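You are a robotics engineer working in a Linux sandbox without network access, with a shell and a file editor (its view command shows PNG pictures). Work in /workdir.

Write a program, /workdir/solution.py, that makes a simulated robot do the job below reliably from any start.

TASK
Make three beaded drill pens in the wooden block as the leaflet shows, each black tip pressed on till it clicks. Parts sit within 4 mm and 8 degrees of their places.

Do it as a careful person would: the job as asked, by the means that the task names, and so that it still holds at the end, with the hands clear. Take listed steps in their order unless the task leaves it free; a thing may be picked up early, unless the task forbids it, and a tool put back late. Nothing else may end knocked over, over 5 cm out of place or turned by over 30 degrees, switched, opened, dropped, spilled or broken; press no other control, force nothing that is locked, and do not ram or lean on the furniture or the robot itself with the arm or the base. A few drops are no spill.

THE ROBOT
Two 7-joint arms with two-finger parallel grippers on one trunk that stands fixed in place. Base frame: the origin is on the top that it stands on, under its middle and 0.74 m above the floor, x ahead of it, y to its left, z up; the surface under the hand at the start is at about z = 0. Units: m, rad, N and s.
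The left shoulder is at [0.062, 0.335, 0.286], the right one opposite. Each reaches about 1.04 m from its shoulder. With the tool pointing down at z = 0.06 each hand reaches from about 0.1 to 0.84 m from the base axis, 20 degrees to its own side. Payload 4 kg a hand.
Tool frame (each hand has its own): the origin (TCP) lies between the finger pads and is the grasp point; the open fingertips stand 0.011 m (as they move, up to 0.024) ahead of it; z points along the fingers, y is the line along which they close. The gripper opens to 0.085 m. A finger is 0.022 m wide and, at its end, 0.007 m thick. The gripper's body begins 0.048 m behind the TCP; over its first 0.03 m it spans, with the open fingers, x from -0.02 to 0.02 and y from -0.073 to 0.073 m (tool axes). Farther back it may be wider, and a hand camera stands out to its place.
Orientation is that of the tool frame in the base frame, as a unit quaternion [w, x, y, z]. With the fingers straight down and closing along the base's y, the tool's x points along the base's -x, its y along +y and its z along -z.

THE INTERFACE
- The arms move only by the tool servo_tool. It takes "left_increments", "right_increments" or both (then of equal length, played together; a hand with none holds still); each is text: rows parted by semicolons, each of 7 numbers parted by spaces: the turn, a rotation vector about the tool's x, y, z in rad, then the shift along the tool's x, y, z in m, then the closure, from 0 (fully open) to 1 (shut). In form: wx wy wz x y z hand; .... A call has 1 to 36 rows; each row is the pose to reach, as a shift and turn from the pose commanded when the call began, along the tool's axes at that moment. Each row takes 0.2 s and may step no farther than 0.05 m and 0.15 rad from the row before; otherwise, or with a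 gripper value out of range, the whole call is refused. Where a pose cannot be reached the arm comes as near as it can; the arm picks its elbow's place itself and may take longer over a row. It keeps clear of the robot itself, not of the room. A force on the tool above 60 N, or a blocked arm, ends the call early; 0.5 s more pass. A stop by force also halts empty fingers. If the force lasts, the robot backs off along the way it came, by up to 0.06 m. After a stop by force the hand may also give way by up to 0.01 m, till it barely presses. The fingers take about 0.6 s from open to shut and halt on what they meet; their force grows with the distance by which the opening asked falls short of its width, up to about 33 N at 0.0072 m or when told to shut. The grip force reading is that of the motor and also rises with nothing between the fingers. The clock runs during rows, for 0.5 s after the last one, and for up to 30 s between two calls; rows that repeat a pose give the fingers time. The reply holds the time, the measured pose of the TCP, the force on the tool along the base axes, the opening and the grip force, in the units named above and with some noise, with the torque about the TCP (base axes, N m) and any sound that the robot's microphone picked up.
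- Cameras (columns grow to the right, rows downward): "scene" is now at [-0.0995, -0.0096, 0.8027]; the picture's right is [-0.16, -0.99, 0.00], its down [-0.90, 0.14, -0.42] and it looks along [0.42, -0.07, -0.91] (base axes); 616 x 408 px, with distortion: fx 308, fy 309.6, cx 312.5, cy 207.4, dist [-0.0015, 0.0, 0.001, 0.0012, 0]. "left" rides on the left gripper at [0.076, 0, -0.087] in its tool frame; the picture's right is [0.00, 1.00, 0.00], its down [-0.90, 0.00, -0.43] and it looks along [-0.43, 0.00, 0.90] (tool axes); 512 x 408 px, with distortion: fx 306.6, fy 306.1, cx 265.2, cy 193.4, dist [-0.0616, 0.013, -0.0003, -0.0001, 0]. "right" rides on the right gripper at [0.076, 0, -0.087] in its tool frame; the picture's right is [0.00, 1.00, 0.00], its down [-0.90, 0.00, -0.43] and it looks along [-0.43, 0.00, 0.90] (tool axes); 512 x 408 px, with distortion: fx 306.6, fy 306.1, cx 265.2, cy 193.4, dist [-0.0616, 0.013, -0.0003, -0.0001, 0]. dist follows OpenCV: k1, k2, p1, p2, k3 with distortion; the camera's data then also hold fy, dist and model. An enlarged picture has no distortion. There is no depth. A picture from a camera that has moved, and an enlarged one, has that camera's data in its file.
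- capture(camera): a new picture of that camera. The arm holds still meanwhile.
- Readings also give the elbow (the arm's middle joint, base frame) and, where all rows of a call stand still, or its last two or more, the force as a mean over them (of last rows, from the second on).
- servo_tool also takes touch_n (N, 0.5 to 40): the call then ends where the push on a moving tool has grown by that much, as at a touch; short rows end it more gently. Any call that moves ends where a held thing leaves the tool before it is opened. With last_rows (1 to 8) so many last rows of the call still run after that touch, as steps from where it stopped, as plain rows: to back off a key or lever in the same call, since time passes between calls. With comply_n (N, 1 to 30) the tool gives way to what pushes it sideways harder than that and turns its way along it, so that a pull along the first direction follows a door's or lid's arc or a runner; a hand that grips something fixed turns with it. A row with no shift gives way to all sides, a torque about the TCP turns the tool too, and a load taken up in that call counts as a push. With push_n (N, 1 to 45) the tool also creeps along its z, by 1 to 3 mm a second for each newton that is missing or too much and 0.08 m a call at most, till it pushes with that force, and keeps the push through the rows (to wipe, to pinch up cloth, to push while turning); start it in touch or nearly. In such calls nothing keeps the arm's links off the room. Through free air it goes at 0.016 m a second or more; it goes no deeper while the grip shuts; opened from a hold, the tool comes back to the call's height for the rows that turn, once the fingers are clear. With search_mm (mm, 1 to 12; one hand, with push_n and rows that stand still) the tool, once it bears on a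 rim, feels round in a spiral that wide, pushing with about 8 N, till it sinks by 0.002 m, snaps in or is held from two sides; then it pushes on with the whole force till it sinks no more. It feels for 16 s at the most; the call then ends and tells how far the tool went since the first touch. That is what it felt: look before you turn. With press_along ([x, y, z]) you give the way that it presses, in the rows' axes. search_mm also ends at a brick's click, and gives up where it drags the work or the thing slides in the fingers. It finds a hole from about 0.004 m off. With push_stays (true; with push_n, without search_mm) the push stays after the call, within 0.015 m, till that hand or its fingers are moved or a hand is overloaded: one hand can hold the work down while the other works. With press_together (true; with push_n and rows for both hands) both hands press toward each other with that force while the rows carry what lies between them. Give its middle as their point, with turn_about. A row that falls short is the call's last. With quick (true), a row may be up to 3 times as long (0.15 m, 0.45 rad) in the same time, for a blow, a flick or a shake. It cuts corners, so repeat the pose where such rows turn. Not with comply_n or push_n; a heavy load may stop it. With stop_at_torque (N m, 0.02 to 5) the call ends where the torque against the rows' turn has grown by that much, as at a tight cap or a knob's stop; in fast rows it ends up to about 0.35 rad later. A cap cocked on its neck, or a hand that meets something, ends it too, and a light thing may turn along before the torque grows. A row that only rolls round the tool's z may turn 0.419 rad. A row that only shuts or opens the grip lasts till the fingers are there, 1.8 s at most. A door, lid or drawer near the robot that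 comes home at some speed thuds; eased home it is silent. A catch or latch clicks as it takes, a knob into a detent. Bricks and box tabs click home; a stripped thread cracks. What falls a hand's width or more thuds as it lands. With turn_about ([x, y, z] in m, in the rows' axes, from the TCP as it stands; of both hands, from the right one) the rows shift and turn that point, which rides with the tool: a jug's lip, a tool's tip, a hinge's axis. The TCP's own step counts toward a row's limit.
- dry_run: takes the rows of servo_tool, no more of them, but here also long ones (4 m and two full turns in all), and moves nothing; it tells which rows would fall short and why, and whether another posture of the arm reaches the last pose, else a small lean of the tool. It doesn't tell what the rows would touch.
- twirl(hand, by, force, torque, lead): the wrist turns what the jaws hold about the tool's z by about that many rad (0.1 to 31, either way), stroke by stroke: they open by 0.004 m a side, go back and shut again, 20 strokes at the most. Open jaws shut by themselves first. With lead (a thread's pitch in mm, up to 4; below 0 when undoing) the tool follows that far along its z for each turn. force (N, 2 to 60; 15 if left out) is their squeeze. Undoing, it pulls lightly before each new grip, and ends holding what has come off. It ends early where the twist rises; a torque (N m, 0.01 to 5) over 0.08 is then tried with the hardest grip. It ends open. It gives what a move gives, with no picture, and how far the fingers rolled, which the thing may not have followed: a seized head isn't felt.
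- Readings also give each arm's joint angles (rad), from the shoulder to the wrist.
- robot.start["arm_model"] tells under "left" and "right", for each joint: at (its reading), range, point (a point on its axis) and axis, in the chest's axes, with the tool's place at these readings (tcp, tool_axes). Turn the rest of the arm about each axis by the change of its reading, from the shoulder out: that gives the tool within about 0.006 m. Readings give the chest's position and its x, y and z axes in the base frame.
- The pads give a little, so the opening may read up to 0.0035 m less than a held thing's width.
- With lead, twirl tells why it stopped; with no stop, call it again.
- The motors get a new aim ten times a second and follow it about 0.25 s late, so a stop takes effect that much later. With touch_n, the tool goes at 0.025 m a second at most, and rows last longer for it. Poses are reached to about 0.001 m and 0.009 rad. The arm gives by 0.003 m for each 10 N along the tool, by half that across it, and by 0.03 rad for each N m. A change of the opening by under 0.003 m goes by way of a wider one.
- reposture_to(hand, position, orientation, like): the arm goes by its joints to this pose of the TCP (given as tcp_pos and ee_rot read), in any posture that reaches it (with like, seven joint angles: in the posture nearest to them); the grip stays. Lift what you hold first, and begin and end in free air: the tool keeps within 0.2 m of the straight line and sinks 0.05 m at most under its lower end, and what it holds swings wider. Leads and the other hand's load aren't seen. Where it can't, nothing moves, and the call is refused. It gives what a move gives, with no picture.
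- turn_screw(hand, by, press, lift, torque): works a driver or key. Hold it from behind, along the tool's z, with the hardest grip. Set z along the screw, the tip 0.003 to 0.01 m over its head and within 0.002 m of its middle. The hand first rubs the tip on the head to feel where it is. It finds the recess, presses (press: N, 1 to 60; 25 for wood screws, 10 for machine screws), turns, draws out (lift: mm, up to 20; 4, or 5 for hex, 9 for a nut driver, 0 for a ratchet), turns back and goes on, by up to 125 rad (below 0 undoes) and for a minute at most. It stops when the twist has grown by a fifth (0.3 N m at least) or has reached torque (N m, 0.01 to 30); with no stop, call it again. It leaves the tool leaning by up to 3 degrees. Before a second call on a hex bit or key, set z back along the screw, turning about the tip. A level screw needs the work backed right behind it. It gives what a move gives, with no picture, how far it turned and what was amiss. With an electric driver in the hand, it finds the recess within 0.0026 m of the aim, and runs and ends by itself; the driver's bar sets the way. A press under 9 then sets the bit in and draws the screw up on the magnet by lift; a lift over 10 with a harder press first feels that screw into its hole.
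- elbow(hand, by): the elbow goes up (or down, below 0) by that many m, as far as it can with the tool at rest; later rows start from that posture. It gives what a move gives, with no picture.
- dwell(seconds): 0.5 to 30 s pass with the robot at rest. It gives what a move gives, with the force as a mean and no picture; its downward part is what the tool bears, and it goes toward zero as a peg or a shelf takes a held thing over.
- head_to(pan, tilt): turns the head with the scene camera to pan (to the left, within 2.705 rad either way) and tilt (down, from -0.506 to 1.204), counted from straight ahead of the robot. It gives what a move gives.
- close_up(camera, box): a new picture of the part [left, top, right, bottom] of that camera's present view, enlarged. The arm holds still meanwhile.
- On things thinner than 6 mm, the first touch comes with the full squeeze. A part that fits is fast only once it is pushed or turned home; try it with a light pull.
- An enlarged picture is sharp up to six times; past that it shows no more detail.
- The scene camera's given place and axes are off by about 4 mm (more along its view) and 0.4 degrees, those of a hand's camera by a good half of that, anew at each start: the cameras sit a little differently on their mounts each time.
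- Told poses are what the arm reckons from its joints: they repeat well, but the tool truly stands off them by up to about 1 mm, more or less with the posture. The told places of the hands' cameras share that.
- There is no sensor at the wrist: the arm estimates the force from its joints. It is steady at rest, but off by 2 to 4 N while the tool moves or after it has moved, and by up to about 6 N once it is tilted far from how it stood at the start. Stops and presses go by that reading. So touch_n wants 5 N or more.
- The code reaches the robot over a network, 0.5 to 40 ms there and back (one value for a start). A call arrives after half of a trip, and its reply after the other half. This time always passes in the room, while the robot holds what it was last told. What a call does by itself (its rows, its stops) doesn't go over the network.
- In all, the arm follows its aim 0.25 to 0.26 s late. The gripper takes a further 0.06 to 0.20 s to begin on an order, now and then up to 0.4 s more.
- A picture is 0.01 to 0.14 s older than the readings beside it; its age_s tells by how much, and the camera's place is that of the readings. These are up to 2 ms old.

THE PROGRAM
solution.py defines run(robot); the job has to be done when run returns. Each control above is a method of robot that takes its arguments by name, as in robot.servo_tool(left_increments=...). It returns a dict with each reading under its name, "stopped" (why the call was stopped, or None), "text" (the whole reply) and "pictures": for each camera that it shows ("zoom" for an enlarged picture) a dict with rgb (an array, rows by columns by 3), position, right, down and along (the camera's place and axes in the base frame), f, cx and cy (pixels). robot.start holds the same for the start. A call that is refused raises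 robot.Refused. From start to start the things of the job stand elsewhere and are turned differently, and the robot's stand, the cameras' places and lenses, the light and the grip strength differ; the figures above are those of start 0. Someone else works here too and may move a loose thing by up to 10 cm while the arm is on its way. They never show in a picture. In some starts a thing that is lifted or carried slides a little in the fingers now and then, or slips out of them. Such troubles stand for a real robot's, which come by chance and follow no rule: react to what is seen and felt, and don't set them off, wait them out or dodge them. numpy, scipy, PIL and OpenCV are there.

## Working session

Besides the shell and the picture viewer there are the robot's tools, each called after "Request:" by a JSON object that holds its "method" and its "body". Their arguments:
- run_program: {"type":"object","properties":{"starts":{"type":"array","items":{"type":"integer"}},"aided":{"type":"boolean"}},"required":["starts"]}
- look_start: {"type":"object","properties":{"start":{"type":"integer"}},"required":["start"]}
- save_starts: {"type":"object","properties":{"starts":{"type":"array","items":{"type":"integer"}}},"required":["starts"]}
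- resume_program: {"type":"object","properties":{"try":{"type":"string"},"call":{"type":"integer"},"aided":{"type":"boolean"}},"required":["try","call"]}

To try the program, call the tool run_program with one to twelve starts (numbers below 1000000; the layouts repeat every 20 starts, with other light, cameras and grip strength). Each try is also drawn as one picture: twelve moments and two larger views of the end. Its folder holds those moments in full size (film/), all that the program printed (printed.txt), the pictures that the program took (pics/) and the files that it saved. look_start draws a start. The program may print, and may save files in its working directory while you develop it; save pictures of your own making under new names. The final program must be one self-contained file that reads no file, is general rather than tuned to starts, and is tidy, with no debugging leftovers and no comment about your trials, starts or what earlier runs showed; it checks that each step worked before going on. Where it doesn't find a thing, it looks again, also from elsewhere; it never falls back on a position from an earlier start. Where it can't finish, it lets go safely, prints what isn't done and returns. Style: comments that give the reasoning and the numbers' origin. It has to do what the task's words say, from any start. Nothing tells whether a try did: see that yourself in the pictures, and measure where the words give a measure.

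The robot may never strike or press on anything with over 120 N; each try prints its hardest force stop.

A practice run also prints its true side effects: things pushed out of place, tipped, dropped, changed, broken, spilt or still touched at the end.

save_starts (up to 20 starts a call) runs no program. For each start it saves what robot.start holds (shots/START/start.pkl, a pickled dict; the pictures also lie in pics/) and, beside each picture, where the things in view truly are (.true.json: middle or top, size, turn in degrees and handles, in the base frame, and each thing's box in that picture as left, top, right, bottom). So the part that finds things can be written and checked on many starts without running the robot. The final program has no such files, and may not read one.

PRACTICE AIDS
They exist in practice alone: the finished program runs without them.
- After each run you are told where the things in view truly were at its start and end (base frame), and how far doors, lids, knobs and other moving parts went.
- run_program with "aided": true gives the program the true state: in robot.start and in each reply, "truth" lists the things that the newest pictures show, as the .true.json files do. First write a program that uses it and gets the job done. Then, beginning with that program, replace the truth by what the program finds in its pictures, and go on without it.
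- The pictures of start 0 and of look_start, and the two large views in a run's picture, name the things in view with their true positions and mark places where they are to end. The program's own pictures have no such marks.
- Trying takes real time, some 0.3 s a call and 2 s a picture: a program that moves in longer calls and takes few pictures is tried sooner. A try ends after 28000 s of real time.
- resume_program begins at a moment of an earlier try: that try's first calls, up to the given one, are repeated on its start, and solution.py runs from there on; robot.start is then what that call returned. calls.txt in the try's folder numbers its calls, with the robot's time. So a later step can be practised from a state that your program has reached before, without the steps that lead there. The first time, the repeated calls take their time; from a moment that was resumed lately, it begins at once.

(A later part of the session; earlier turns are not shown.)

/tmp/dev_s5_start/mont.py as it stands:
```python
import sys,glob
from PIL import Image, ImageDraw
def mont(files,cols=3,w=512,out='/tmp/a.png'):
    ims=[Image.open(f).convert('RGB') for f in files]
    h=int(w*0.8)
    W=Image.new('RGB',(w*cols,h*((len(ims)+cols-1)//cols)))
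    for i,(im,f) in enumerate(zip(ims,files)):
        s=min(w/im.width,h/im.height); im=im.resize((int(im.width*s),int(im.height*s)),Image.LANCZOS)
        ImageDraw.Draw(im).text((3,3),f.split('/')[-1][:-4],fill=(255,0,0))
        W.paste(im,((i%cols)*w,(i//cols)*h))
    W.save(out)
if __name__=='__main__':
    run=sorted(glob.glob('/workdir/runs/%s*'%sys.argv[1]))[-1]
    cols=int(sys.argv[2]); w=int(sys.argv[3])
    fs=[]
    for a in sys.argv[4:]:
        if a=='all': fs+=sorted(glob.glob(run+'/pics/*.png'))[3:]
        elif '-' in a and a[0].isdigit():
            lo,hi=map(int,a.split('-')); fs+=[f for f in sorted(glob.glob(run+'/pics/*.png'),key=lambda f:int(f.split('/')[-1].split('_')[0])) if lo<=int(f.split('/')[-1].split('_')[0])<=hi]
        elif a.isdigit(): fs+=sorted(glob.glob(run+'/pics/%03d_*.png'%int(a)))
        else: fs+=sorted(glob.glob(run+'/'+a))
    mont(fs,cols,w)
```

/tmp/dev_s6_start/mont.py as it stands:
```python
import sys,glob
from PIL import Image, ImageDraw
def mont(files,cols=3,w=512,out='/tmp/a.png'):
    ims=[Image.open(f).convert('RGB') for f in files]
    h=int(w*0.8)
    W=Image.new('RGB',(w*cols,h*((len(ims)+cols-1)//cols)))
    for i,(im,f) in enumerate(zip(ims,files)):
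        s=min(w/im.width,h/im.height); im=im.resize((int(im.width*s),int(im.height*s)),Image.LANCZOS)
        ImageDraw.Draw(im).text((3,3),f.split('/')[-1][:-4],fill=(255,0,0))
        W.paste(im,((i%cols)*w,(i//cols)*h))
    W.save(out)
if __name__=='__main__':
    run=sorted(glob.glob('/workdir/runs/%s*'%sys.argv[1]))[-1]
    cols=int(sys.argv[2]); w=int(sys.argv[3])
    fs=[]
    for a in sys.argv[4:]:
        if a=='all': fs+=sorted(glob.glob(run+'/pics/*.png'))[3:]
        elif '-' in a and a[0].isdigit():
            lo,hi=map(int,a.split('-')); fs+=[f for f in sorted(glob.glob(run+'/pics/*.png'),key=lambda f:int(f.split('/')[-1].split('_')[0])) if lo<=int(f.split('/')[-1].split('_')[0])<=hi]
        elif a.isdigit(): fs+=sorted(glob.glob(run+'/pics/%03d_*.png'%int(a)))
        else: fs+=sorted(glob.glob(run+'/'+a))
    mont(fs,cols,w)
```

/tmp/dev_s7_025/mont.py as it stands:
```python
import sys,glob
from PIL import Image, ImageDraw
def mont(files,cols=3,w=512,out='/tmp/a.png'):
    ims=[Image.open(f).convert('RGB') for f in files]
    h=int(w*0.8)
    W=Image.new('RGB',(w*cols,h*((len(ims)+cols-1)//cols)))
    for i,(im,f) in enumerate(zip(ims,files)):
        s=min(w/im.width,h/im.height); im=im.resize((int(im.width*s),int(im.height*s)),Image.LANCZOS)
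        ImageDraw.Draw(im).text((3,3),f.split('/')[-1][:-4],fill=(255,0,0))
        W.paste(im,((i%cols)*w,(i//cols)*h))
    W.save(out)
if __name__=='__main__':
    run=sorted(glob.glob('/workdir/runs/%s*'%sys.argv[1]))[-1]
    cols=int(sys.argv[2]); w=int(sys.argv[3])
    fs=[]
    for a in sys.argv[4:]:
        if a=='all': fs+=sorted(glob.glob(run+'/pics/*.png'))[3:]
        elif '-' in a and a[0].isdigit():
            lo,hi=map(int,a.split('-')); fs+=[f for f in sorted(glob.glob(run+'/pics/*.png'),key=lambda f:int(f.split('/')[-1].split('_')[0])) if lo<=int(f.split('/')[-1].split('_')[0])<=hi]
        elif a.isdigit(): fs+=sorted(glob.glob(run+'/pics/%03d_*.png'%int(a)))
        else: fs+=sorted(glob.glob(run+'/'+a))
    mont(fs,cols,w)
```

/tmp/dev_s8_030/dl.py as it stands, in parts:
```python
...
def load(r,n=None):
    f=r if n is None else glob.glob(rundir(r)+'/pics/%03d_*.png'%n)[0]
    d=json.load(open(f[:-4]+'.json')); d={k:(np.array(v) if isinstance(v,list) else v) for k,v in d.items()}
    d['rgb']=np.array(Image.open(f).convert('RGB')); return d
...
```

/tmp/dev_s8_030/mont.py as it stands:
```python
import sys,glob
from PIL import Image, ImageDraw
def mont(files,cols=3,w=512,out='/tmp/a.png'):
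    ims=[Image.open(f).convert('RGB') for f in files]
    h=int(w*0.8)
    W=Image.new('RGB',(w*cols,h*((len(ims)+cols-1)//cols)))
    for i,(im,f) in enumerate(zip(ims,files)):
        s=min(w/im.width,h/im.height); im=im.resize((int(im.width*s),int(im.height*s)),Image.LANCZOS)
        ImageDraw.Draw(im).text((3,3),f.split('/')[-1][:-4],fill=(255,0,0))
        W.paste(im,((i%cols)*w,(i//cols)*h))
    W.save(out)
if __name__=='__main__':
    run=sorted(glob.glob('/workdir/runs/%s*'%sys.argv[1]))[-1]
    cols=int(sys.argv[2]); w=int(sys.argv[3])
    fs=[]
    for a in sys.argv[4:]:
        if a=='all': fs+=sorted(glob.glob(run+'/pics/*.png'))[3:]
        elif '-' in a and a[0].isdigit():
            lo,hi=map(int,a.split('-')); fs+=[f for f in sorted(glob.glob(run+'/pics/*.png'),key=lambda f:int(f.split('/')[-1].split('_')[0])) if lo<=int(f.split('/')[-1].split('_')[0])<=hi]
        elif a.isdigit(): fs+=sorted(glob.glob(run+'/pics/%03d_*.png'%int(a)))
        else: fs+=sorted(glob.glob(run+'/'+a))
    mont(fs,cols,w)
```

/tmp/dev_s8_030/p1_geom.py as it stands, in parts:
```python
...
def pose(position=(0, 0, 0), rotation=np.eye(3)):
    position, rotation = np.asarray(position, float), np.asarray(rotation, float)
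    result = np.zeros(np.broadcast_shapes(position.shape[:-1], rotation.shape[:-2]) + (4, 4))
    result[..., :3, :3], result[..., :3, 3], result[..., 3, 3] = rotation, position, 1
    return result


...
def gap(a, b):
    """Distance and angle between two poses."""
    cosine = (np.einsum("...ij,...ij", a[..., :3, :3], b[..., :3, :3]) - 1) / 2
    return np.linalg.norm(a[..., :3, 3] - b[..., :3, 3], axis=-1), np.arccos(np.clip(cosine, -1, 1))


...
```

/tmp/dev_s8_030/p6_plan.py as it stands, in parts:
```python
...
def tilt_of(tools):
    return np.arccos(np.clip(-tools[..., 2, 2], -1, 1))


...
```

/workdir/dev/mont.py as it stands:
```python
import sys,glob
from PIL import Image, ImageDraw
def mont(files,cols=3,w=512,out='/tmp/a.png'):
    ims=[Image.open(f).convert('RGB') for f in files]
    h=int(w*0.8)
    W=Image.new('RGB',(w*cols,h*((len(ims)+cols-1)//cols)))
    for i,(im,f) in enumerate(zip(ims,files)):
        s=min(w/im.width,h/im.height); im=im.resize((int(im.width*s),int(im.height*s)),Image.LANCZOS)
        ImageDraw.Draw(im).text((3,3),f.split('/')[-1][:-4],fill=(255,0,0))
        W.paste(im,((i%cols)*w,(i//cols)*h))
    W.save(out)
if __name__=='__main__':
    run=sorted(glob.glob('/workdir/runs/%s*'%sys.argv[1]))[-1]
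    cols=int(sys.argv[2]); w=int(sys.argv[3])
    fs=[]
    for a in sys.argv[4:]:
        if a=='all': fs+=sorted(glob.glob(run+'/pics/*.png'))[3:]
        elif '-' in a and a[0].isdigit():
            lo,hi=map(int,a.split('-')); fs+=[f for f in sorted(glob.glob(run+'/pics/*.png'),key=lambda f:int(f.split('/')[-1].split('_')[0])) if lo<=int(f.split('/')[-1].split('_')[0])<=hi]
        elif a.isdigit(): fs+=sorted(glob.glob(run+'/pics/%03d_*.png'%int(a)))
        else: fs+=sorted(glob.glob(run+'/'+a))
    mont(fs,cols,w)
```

```bash
cd /workdir && python dev/mont.py 031_start51 3 512 'f003*' 'f005*' 'f010*' 'f015*' 'f026*' 'f034*'
```

```text
(no output)
```

View /tmp/a.png

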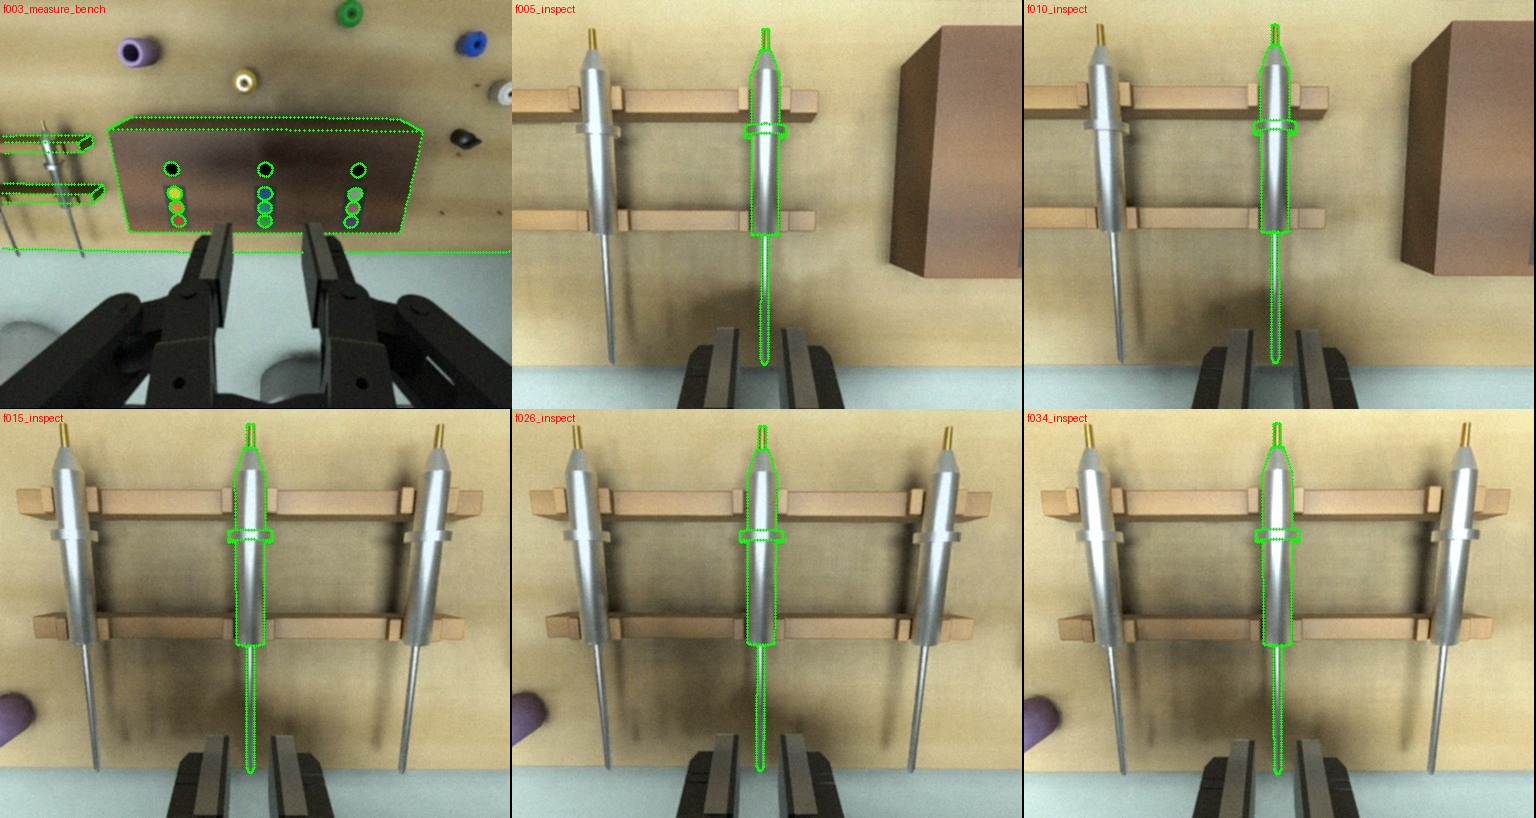

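```bash
cd /workdir && sed -n '/pen 1 lilac/,/call 304/p' runs/031_start93/trace.txt | cut -c1-200 | grep -v "fit#.*n=[0-9][0-9]" | head -50; grep -B8 -A3 "shut on 6" runs/031_start93/trace.txt | cut -c1-200
```

```text
 345.2 add ===== pen 1 lilac True (call 246) [27s cpu]
 349.7    fit#40 survey block n=1 score 0.78 mm [-0.4 -0.   0. ] deg [-0.   0.   0.1]
 349.7    fit#41 survey board n=2 score 0.76 mm [ 0.4 -0.  -0. ] deg [ 0.  -0.  -0.1]
 349.7 notice bla[416,-41,21]:0.61 bla[267,-272,21]:0.53 bla[161,-32,12]:0.50 yel[379,-119,16]:0.49 pur[180,-350,7]:0.48 ora[252,-203,15]:0.43 gre[423,-293,16]:0.42 blu[174,52,8]L:0.41 tea[446,-99,15]
 378.9 look_at right [310.4  25.8  66.8] 
 378.9    fit#42 inspect grip n=1 score 0.24 mm [ 4.3  4.1 -0. ] deg [-0. -0.  0.]
 378.9    fit#43 inspect grip n=7 score 0.13 mm [-0.1  7.6 -2.5] deg [ 7.6 -1.   0. ]
 378.9 notice lil[315,96,66]:0.67 bla[416,-40,21]:0.59 bla[267,-272,21]:0.53 bla[161,-32,12]:0.50 yel[379,-119,16]:0.49 pur[180,-350,7]:0.48 ora[252,-203,15]:0.43 gre[423,-293,16]:0.42 blu[174,52,8]L:
 378.9 inspect False lil[310, 26, 67]L:0.13 slope 50 [5s cpu]
 378.9 plan_for lil[315, 96, 66]:0.67 -> None 
 389.2 look_at right [315.4  96.1  66. ] 
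 389.2    fit#45 inspect grip n=1 score 0.79 mm [ 0.  -1.9 -0. ] deg [ 0. -0. -0.]
 389.2 inspect True lil[315, 94, 66]:1.00 
 389.2 plan_for lil[315, 94, 66]:1.00 -> None [2s cpu]
 389.2 slide False lil[315, 94, 66]:1.00 
 389.2 plan_for lil[315, 94, 66]:1.00 -> None [2s cpu]
 389.2 !! TROUBLE in reach_for - there is no room to take hold of the lilac grip (call 278)
 401.0    fit#46 survey block n=1 score 0.78 mm [ 0.  0. -0.] deg [ 0.  0. -0.]
 401.0    fit#47 survey board n=2 score 0.76 mm [-0. -0. -0.] deg [0. 0. 0.]
 401.0 notice lil[315,94,66]:1.00 bla[416,-41,21]:0.63 bla[267,-272,21]:0.54 bla[161,-32,12]:0.51 yel[379,-119,16]:0.48 pur[180,-350,8]:0.44 ora[252,-203,16]:0.43 blu[174,52,8]L:0.43 gre[423,-293,16]:
 401.0 plan_for lil[315, 94, 66]:1.00 -> None [2s cpu]
 435.8 look_at right [315.4  94.3  66. ] 
 435.8    fit#48 inspect grip n=1 score 0.68 mm [ 0.9  1.3 -0. ] deg [-0.  0.  0.]
 435.8    fit#49 inspect grip n=1 score 0.75 mm [ 0.1 -0.1 -0. ] deg [-0.  0.  0.]
 435.8 inspect True lil[316, 95, 66]:1.00 
 435.8 plan_for lil[316, 95, 66]:1.00 -> None 
 435.8 slide False lil[316, 95, 66]:1.00 
 435.8 plan_for lil[316, 95, 66]:1.00 -> None [2s cpu]
 435.8 !! TROUBLE in reach_for - there is no room to take hold of the lilac grip (call 304)
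1000.5    fit#104 look_on_pen tall n=1 score 0.73 mm [-0.1 -0.1 -0.5] deg [ 0.   0.1 -1.9]
1000.5 look_on_pen rise -0.5 yaw 1.9 
1000.5 add ===== pen 1 blue True (call 683) [39s cpu]
1000.5 plan_for bla[416, -41, 21]:0.64 -> right cost 1.8 tilt 0 w14  
1003.8 joint_route right 2 
1011.8    fit#105 inspect tip n=8 score 0.75 mm [-0.1  0.5 -0. ] deg [  0.  -0. -17.]
1011.8 inspect True bla[416, -40, 21]:1.00 
1011.8 reach_for right cost 1.8 tilt 0 w14  [3s cpu]
1019.2 !! TROUBLE in grasp - the fingers shut on 6 mm, not on the part (call 697)
1025.1    fit#106 survey block n=1 score 0.79 mm [-0. -0. -0.] deg [ 0.  0. -0.]
1025.1    fit#107 survey board n=2 score 0.76 mm [-0.   0.1  0. ] deg [0. 0. 0.]
1025.1 notice lil[315,95,66]:1.00 bla[432,36,21]:0.62 bla[267,-272,21]:0.52 bla[161,-32,12]:0.52 pur[180,-350,7]:0.45 pin[224,129,15]:0.42 ?? whi[-69,417,8]L:0.23 lil[-78,434,9]L:0.22 whi[138,63,7]:0.
```

```bash
cd /workdir && sed -n '/pen 1 lilac/,/pen 2 lilac/p' runs/031_start56/trace.txt | cut -c1-150 | grep -v "   call"| head -50;echo; sed -n '/pen 1 lilac/,/pen 2 lilac/p' runs/031_start95/trace.txt | cut -c1-150 | grep -v "   call" | tail -32
```

```text
 290.3 add ===== pen 1 lilac True (call 216) 
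 290.3 plan_for lil[398, 307, 26]:0.69 -> left cost 2.1 tilt 0 w18  
 300.9    fit#29 inspect grip n=1 score 0.04 mm [ 6.7  4.6 -0. ] deg [0. 0. 0.]
 300.9    fit#30 inspect grip n=7 score 0.03 mm [ 0.4  2.6 11.4] deg [8.9 0.7 0. ]
 300.9 notice lil[401,223,26]:0.80 bla[396,-240,21]:0.57 bla[278,-189,21]:0.53 bla[405,-355,21]:0.51 ora[265,-364,15]:0.50 whi[205,-270,8]:0.49 yel[43
 300.9 inspect False lil[398, 307, 26]:0.69 
 300.9 plan_for lil[401, 223, 26]:0.80 -> left cost 1.3 tilt 0 w18  
 306.2    fit#31 inspect grip n=1 score 0.82 mm [ 0.  -0.2  0. ] deg [0. 0. 0.]
 306.2 inspect True lil[401, 223, 26]:1.00 
 306.2 reach_for left cost 1.5 tilt 0 w18  [3s cpu]
 312.9 grasp w 16.8 N 18 
 318.9 carry tilt 1 
 318.9    fit#32 measure_hold grip n=1 score 0.79 mm [ 0.1 -0.7  0.4] deg [-0.4  0.3  0. ]
 318.9    fit#33 measure_pen other n=1 score 0.54 mm [ 0.7 -1.1  0.1] deg [ 0.   0.1 -0. ]
 329.1 lower short 33.2 
 332.6    fit#34 measure_hold grip n=1 score 0.78 mm [-0.3  0.1 -0. ] deg [-0.3 -0.1 -0. ]
 332.6    fit#35 measure_pen other n=1 score 0.56 mm [ 0.7 -1.2  0. ] deg [ 0.1 -0.  -0. ]
 343.0 lower short 34.3 
 346.5    fit#36 measure_hold grip n=1 score 0.79 mm [ 0.1 -0.  -0.1] deg [ 0.2  0.  -0. ]
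 346.5    fit#37 measure_pen other n=1 score 0.54 mm [ 0.6 -1.3 -0. ] deg [ 0.1 -0.  -0. ]
 356.9 lower short 33.7 
 360.4    fit#38 measure_hold grip n=1 score 0.78 mm [0.3 0.  0.2] deg [-0.1  0.   0. ]
 360.4    fit#39 measure_pen other n=1 score 0.57 mm [ 0.9 -1.2 -0. ] deg [ 0.  0. -0.]
 370.9 lower short 34.6 
 374.6    fit#40 measure_hold grip n=1 score 0.79 mm [-0.1  0.  -0.1] deg [0.2 0.1 0. ]
 374.6    fit#41 measure_pen other n=1 score 0.57 mm [ 0.9 -1.4  0. ] deg [-0.  -0.1 -0. ]
 384.9 lower short 34.6 
 388.6    fit#42 measure_hold grip n=1 score 0.78 mm [-0.3 -0.5 -0. ] deg [ 0.1 -0.3  0. ]
 388.6 !! TROUBLE in put_on_pen - the lilac grip doesn't go on (call 289)
 392.7 carry tilt 1 
 392.7    fit#43 measure_hold grip n=1 score 0.81 mm [0.  0.2 0.1] deg [-0.3 -0.   0. ]
 398.5 lower short 0.8 
 406.9    fit#44 survey block n=1 score 0.84 mm [-0.3 -0.3 -0. ] deg [-0.   0.   0.1]
 406.9    fit#45 survey board n=2 score 0.82 mm [-0.  -0.3  0. ] deg [0. 0. 0.]
 406.9 notice lil[385,-164,26]:0.65 bla[395,-240,21]:0.58 bla[278,-189,21]:0.56 bla[405,-355,21]:0.54 ora[265,-364,15]:0.50 yel[435,-47,16]:0.48 red[2
 406.9 plan_for lil[385, -164, 26]:0.65 -> left cost 1.6 tilt 0 w18  
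 445.0    fit#46 inspect grip n=1 score 0.81 mm [ 1.3 -0.4  0. ] deg [-0.  0.  0.]
 445.0 inspect True lil[386, -165, 26]:1.00 
 445.0 reach_for left cost 0.9 tilt 0 w18  
 451.9 grasp w 17.9 N 17 
 458.0 carry tilt 0 
 458.0    fit#47 measure_hold grip n=1 score 0.81 mm [ 0.1 -0.7  0.3] deg [-0.1  0.2 -0. ]
 458.0    fit#48 measure_pen other n=1 score 0.58 mm [ 1.1 -0.9  0. ] deg [0.  0.1 0. ]
 471.0 lower short 1.0 
 474.2    fit#49 look_on_pen grip n=1 score 0.79 mm [-0.4 -0.3  0.8] deg [-0.1  0.2  0. ]
 474.2 look_on_pen rise 0.8 yaw 0.0 
 474.2 add ===== pen 2 lilac True (call 348) [38s cpu]

 410.3 look_at right [ 87.8 396.2  15.5] 
 410.3 notice bla[398,-90,21]:0.62 bla[189,-88,21]:0.59 lil[96,425,17]:0.57 pin[133,269,6]:0.48 bla[158,-227,12]:0.47 red[211,-244,16]:0.47 ora[275,-3
 410.3 plan_for lil[96, 425, 17]:0.57 -> left cost 4.3 tilt 45 w18  
 426.6    fit#35 inspect grip n=1 score 0.65 mm [-3.5  0.  -0. ] deg [-0.  0.  0.]
 426.6    fit#36 inspect grip n=7 score 0.20 mm [-2.7 -3.7  6.2] deg [15.4 -1.2 -0. ]
 426.6    fit#37 inspect grip n=12 score 0.37 mm [-0.   1.5  0.2] deg [-3.9 29.1 -0.1]
 426.6    fit#38 inspect grip n=1 score 0.43 mm [-0.1  0.1  0.4] deg [1.5 4.1 0.5]
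 426.6 inspect True lil[93, 425, 17]:1.00 
 426.6 reach_for left cost 4.0 tilt 45 w18  [27s cpu]
 434.8 grasp w 17.3 N 28 
 442.4 carry tilt 45 
 442.4    fit#39 measure_hold grip n=1 score 0.49 mm [-1.8  0.5  0.9] deg [-0.8  3.3  0. ]
 442.4    fit#40 measure_hold grip n=45 score 0.49 mm [-1.9  0.6  8.9] deg [-0.8  3.3 -0. ]
 442.4    fit#41 measure_pen other n=1 score 0.66 mm [-1.9 -0.8 -0. ] deg [-0.1  0.1 -0. ]
 453.0 lower short 35.5 
 456.4    fit#42 measure_hold grip n=1 score 0.48 mm [-0.4 -0.   0.2] deg [0.1 0.  0. ]
 456.4    fit#43 measure_hold grip n=45 score 0.63 mm [-5.4 -0.3  0.1] deg [1.1 0.1 0. ]
 456.4    fit#44 measure_pen other n=1 score 0.62 mm [-2.  -0.9  0.2] deg [-0.  0.  0.]
 467.1 lower short 36.3 
 470.4    fit#45 measure_hold grip n=1 score 0.65 mm [-0.3  0.  -0.1] deg [ 0.1  0.  -0. ]
 470.4    fit#46 measure_pen other n=1 score 0.65 mm [-1.8 -0.8  0. ] deg [0. 0. 0.]
 480.5 lower short 34.2 
 484.1    fit#47 measure_hold grip n=1 score 0.62 mm [ 0.1 -0.3  0.3] deg [ 0.1  0.3 -0. ]
 484.1    fit#48 measure_pen other n=1 score 0.66 mm [-2.2 -0.6  0. ] deg [-0.1  0.  -0. ]
 494.1 lower short 35.6 
 497.5    fit#49 measure_hold grip n=1 score 0.46 mm [-0.9  0.   1. ] deg [-0.2 -1.8  0. ]
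 497.5    fit#50 measure_hold grip n=45 score 0.48 mm [-1.3  0.2 -2.9] deg [-0.3 -0.8 -0. ]
 497.5    fit#51 measure_pen other n=1 score 0.63 mm [-2.4 -1.   0.1] deg [-0.  0. -0.]
 510.4 lower short 0.9 
 513.6    fit#52 look_on_pen grip n=1 score 0.68 mm [ 1.  -0.4  0.4] deg [-0.2  0.1  0. ]
 513.6 look_on_pen rise 0.4 yaw 0.0 
 513.6 add ===== pen 2 lilac True (call 367) [31s cpu]
```

```bash
cd /workdir && cat > /tmp/t8.py <<'E'
exec(open('/workdir/dev/lg.py').read())
np.set_printoptions(precision=1)
def T(m,h):
    w,x,y,z=m[h+'_ee_rot']; return pose(m[h+'_tcp_pos'],Rotation.from_quat([x,y,z,w]).as_matrix())
def seq(run):
    M=pickle.load(open(f'runs/{run}/moves.pkl','rb'))
    for p,m in zip(M,M[1:]):
        h=m['hand']
        if m['control']!='servo_tool': continue
        rows=np.array([[float(v) for v in r.split()] for r in m['args'][h+'_increments'].split(';')])
        a=T(p,h); goal=a@pose(rows[-1,3:6],Rotation.from_rotvec(rows[-1,:3]).as_matrix()); b=T(m,h)
        yield m,h,rows,a,goal,b
if __name__=='__main__':
  for m,h,rows,a,goal,b in seq('031_start56'):
    if 236<=m['n']<=262 or 335<=m['n']<=343:
        print(m['n'],len(rows),'touch' if 'touch_n' in m['args'] else '','ask',(goal-a)[:3,3]*1000,'err',(b-goal)[:3,3]*1000,'rot',np.degrees(Rotation.from_matrix(b[:3,:3]@goal[:3,:3].T).as_rotvec()),'at',(b@m['hold'])[:3,3]*1000,m[h+'_wrist_force'])
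  E=[];S=[]
  for d in sorted(glob.glob('runs/031_*')):
    for m,h,rows,a,goal,b in seq(d[5:]):
        if 'touch_n' in m['args'] and m['load'] and 'stopped' not in m['text'][:40] and (goal-a)[2,3]<-0.008: E.append(np.hypot(*(b-goal)[:2,3])*1000)
        if len(rows)==1 and 0<gap(a,goal)[0]<0.003: S.append((gap(a,goal)[0]*1000,gap(b,goal)[0]*1000))
  print(len(E),np.percentile(E,[10,50,75,90,99])); S=np.array(S)
  for lo,hi in ((0,.5),(.5,1),(1,1.5),(1.5,3)): k=(S[:,0]>lo)&(S[:,0]<=hi); print(lo,hi,k.sum(),np.percentile(S[k,1],[10,50,90]))
E
OMP_NUM_THREADS=1 python /tmp/t8.py
```

```text
236 1  ask [-0.6  0.1 -0.3] err [ 0.6 -0.4  0.4] rot [ 0.1  0.1 -0.1] at [401.8 222.5  27.1] [4.2, 1.9, -0.5]
237 1  ask [0. 0. 0.] err [-0.7  0.1 -0.4] rot [ 0.  -0.6 -0. ] at [401.4 222.6  26.7] [3.3, -0.3, -0.4]
238 4  ask [ 0. -0. 40.] err [ 0.2 -0.3 -0. ] rot [0. 0. 0.] at [401.5 222.7  66. ] [2.7, 0.8, -0.5]
240 8  ask [ -86.6 -292.5  107.8] err [-0.  -0.4  0.1] rot [-0.2  0.5 -0.1] at [314.7 -70.6 173.9] [3.7, 0.3, -0.2]
241 1  ask [ 0.   0.4 -0.1] err [0.1 0.4 0.3] rot [ 0.5 -0.1 -0.1] at [315.1 -69.5 174.1] [3.2, 1.2, 0.0]
242 1  ask [-0.1 -0.4 -0.3] err [ 0.1  0.7 -0.5] rot [-0.1 -0.2 -0.1] at [315.1 -69.5 173.3] [3.7, 0.8, -0.4]
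243 1  ask [-0.1 -0.7  0.5] err [-0.  -0.5 -0.4] rot [-0.1 -0.2 -0.1] at [315.  -70.7 173.4] [3.9, 0.9, -0.7]
246 1  ask [ 0.3 -0.2 -7.9] err [-0.2  0.1  0.2] rot [-0.1  0.1  0.5] at [315.4 -71.1 166.1] [3.6, 0.8, -3.0]
247 1  ask [ 0.2 -0.1 -0.2] err [1.  0.2 0.3] rot [-0.1  0.1 -0.1] at [316.6 -71.  166.2] [3.9, 1.5, -2.6]
248 1  ask [-1.  -0.2 -0.3] err [-0.2 -0.9 -0. ] rot [-0.1  0.1 -0.1] at [315.4 -72.1 165.9] [3.9, 1.7, -1.9]
249 1  ask [0.2 0.9 0. ] err [-0.2 -0.1  0.3] rot [ 0.4  0.  -0.1] at [315.4 -71.1 166.2] [2.6, 2.0, -0.9]
250 20 touch ask [  0.1   0.1 -49.4] err [-0.3  0.9 -0.6] rot [-0.2  0.2 -0. ] at [315.2 -70.3 116.2] [3.7, -0.3, -1.0]
251 19 touch ask [  0.4  -0.9 -46.3] err [ 0.9 -0.7 32.2] rot [ 0.   0.2 -0.1] at [316.5 -71.9 102.1] [1.2, 0.9, 1.5]
252 15  ask [ 0.   0.  71.8] err [-0.8  0.3  0.5] rot [0. 0. 0.] at [315.7 -71.6 174.4] [2.8, -0.8, -1.7]
255 1  ask [ 1.4  0.6 -8.6] err [-0.  -0.2 -0.7] rot [ 0.1 -0.  -0.1] at [316.8 -71.  165.1] [2.1, 0.5, 1.3]
256 1  ask [0.  0.2 0.7] err [-0.3 -0.1  0.1] rot [ 0.2 -0.1 -0.1] at [316.5 -70.9 165.9] [2.7, 0.4, 0.1]
257 1  ask [ 0.3  0.1 -0.1] err [-0.4  0.2  0.1] rot [-0.3 -0.1  0.5] at [316.4 -70.8 165.9] [3.9, -0.3, -0.2]
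258 1  ask [ 0.4 -0.2 -0.1] err [ 1.1 -0.1 -0. ] rot [ 0.  -0.2 -0.1] at [317.9 -71.  165.8] [1.3, 0.8, 1.1]
259 20 touch ask [ -0.5   0.  -49.2] err [-0.9 -0.  -0.4] rot [ 0.1  0.  -0. ] at [316.5 -70.9 116.2] [4.2, -0.6, 1.4]
260 19 touch ask [  0.3   0.1 -46.4] err [ 0.9 -0.7 33.3] rot [-0.1  0.  -0.1] at [317.6 -71.7 103.1] [2.0, 0.8, 1.9]
261 15  ask [ 0.   0.  70.7] err [-0.1  0.7  0.1] rot [ 0.  -0.1 -0. ] at [317.6 -70.9 173.9] [2.3, 0.3, -1.7]
335 1  ask [ 0.1  0.8 -0.9] err [-0.1  0.2 -0.5] rot [ 0.  -0.1  0. ] at [314.7 -70.2 173.3] [3.2, 1.5, 0.4]
336 1  ask [ 0.1 -0.2  0.5] err [-0.1  0.3  0.1] rot [-0.2  0.2 -0. ] at [314.6 -70.2 173.9] [1.4, 1.1, -0.1]
339 1  ask [ 0.7 -0.9 -8.4] err [0.  0.7 1.2] rot [-0.   0.1  0. ] at [315.8 -70.6 167. ] [5.3, 0.2, -1.5]
340 1  ask [-0.  -0.7 -1.2] err [ 0.1 -0.6 -0.4] rot [ 0.1  0.1 -0. ] at [315.9 -71.9 165.4] [3.1, -0.2, -0.3]
341 1  ask [-0.1  0.6  0.4] err [-0.1 -0.4 -0.5] rot [ 0.2 -0.3 -0. ] at [315.9 -71.6 165.3] [3.0, 0.1, -0.5]
342 1  ask [0.1 0.4 0.5] err [0.1 1.1 0.7] rot [-0.5  0.3  0. ] at [315.9 -70.4 166.5] [1.2, 0.3, -1.2]
343 20 touch ask [ -0.1  -0.6 -49.6] err [ 0.5 -0.  -0.5] rot [ 0.3  0.  -0.1] at [316.3 -70.8 116.4] [2.1, 2.9, 1.2]
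270 [0.2 0.5 0.7 0.9 1.2]
0 0.5 673 [0.2 0.5 1. ]
0.5 1 1662 [0.4 0.7 1.2]
1 1.5 679 [0.4 0.8 1.2]
1.5 3 317 [0.4 0.8 1.4]
```

```bash
cd /workdir && python dev/mont.py 031_start56 3 512 'f032*' 'f033*' 'f034*' 'f047*' 'f048*' 'f049*'; sed -n '/pen 1 lilac/,/pen 2 lilac/p' runs/031_start56/trace.txt | grep "   call" | sed 's/stop: stopped in \(row [0-9]*\).* z /\1 z /' | cut -c1-200; cat > /tmp/t9.py <<'E'
exec(open('/tmp/t8.py').read().split("if __name__")[0])
for d in sorted(glob.glob('runs/03[01]_*')+glob.glob('runs/025_*')):
    try: S=list(seq(d[5:]))
    except Exception: continue
    F=pickle.load(open(d+'/fits.pkl','rb'))
    for m,h,rows,a,goal,b in S:
        if m['load']=='lilac' and 'touch_n' in m['args'] and 0.06<(goal@m['hold'])[2,3]<0.075:
            P=b@m['hold']; ok=P[2,3]<0.08
            if not ok or d.endswith(('56','72','95','78')): print(d[5:],m['n'],h,'OK ' if ok else 'RIM','tilt %.0f'%np.degrees(tilt_of(b)),'w %.1f'%(m[h+'_gripper_width']*1000),'hold',m['hold'][:3,3]*1000,'aim',(goal@m['hold'])[:2,3]*1000,'start',(a@m['hold'])[:2,3]*1000,'end',P[:3,3]*1000,'lean',np.degrees(P[:2,2]*np.sign(P[2,2])),m[h+'_wrist_force'])
E
OMP_NUM_THREADS=1 python /tmp/t9.py
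```

```text
 329.1    call 251 servo_tool l {'touch_n': 8} row 9 z 127.0 F [1.2 0.9 1.5] w 16.8
 343.0    call 260 servo_tool l {'touch_n': 8} row 9 z 128.0 F [2.  0.8 1.9] w 16.8
 356.9    call 269 servo_tool l {'touch_n': 8} row 9 z 127.5 F [2.7 1.6 0.1] w 16.8
 370.9    call 278 servo_tool l {'touch_n': 8} row 9 z 128.2 F [1.2 1.3 2.3] w 16.8
 384.9    call 287 servo_tool l {'touch_n': 8} row 9 z 128.2 F [ 4.3  0.9 -0.8] w 16.8
030_start78 186 right RIM tilt 15 w 16.7 hold [ 0.3 -1.1 23. ] aim [264.4 158.8] start [264.6 158.9] end [264.6 159.8 101.6] lean [0.2 0.1] [0.8, 0.7, -1.6]
030_start78 195 right OK  tilt 15 w 16.7 hold [ 0.3 -1.3 22.9] aim [265.1 158.4] start [264.9 157.9] end [265.2 158.7  70. ] lean [-0.1 -0.3] [-0.5, 0.7, 1.2]
030_start78 225 right OK  tilt 14 w 16.7 hold [ 1.  -1.1 22.9] aim [264.5  93.4] start [265.1  93.8] end [264.1  93.1  70.1] lean [-0.   0.2] [1.1, 1.0, 0.3]
030_start78 255 right OK  tilt 15 w 16.7 hold [ 1.3 -1.2 23.9] aim [265.3  28.4] start [265.   28.3] end [264.8  28.4  69.6] lean [-0.1 -0.2] [1.4, -1.6, -0.2]
031_start56 182 right OK  tilt 16 w 16.8 hold [ 0.9 -0.2 22.2] aim [315.6  59.6] start [315.6  59.8] end [315.4  59.8  70.2] lean [ 0.1 -0.2] [-0.4, -0.2, 0.1]
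031_start56 212 right OK  tilt 1 w 17.3 hold [ 0.2 -0.2 24.6] aim [315.4  -5.4] start [314.8  -4.8] end [315.4  -5.6  69.7] lean [-0.3 -0.2] [-0.3, 0.6, -1.0]
031_start56 251 left RIM tilt 0 w 16.8 hold [-0.3 -0.7 24.9] aim [315.7 -71.2] start [315.2 -70.3] end [316.5 -71.9 102.1] lean [ 0.2 -0. ] [1.2, 0.9, 1.5]
031_start56 260 left RIM tilt 0 w 16.8 hold [-0.  -0.6 24.9] aim [316.8 -70.9] start [316.5 -70.9] end [317.6 -71.7 103.1] lean [0.  0.1] [2.0, 0.8, 1.9]
031_start56 269 left RIM tilt 0 w 16.8 hold [-0.1 -0.6 25. ] aim [314.4 -71.8] start [314.3 -71. ] end [315.4 -72.9 102.5] lean [0.1 0.2] [2.7, 1.6, 0.1]
031_start56 278 left RIM tilt 1 w 16.8 hold [-0.5 -0.6 24.8] aim [318.1 -70.5] start [317.9 -70.4] end [318.1 -71.6 103.4] lean [-0.4  0.4] [1.2, 1.3, 2.3]
031_start56 287 left RIM tilt 0 w 16.8 hold [-0.3 -0.6 24.9] aim [313.6 -72.3] start [313.2 -72.6] end [314.1 -72.5 103.3] lean [0.3 0.2] [4.3, 0.9, -0.8]
031_start56 344 left OK  tilt 1 w 17.9 hold [ 0.2 -0.7 25.1] aim [315.9 -71.3] start [316.3 -70.8] end [315.7 -71.5  69.8] lean [-0.3  0.5] [4.8, 0.4, -0.8]
031_start72 208 left OK  tilt 1 w 17.6 hold [ 0.9 -0.6 25.3] aim [315.1 209.7] start [315.5 210.3] end [315.4 209.8  69.7] lean [ 0.1 -0. ] [3.4, 0.4, -0.3]
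031_start72 242 left OK  tilt 16 w 18.0 hold [-0.  -0.5 24.4] aim [314.8 145.2] start [314.9 145.5] end [314.5 144.9  69.7] lean [-0.2 -0. ] [3.4, -0.2, -1.0]
031_start72 318 right RIM tilt 59 w 17.2 hold [ 1.   1.3 22.4] aim [314.7  77.1] start [313.8  77.4] end [314.5  77.5 101.8] lean [0.2 0.3] [1.6, 1.4, -2.0]
031_start72 327 right OK  tilt 59 w 17.2 hold [ 1.6  1.2 22.4] aim [314.3  78.5] start [314.1  78.4] end [314.5  78.3  68.9] lean [ 0.  -0.3] [2.5, 1.5, 1.0]
031_start95 232 left OK  tilt 0 w 18.0 hold [-0.7  0.6 25.7] aim [264.2 211.5] start [263.6 211.7] end [263.8 211.4  69.2] lean [ 0.1 -0.1] [0.7, -0.6, 1.4]
031_start95 260 left OK  tilt 0 w 16.8 hold [ 1.3  0.9 25.1] aim [264.8 146.8] start [263.9 146.9] end [265.  147.3  69.8] lean [ 0.  -0.2] [0.3, -1.0, 2.0]
031_start95 327 left RIM tilt 49 w 16.8 hold [ 0.2  0.5 21.7] aim [264.5  80. ] start [264.3  79.7] end [265.1  79.9 104.1] lean [0.3 0. ] [2.7, -1.9, 0.2]
031_start95 336 left RIM tilt 48 w 16.8 hold [ 0.4  0.3 21.3] aim [263.2  79.5] start [263.1  79.3] end [263.9  79.5 104.9] lean [ 0.1 -0.1] [1.1, -1.4, 2.5]
031_start95 345 left RIM tilt 48 w 16.8 hold [ 0.6  0.3 21.1] aim [265.7  80.3] start [265.5  80. ] end [266.8  80.7 102.7] lean [-0.1  0.2] [0.6, -0.5, 2.9]
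031_start95 354 left RIM tilt 49 w 16.8 hold [ 0.3  0.  21. ] aim [262.   79.5] start [262.1  79.6] end [262.4  79.6 104.2] lean [0.1 0.1] [2.5, -0.5, 3.2]
031_start95 363 left OK  tilt 47 w 16.8 hold [ 0.2  0.  19.7] aim [266.3  80.5] start [265.8  81.1] end [266.8  80.1  69.5] lean [-0.2 -0. ] [0.3, -1.3, 3.2]
```

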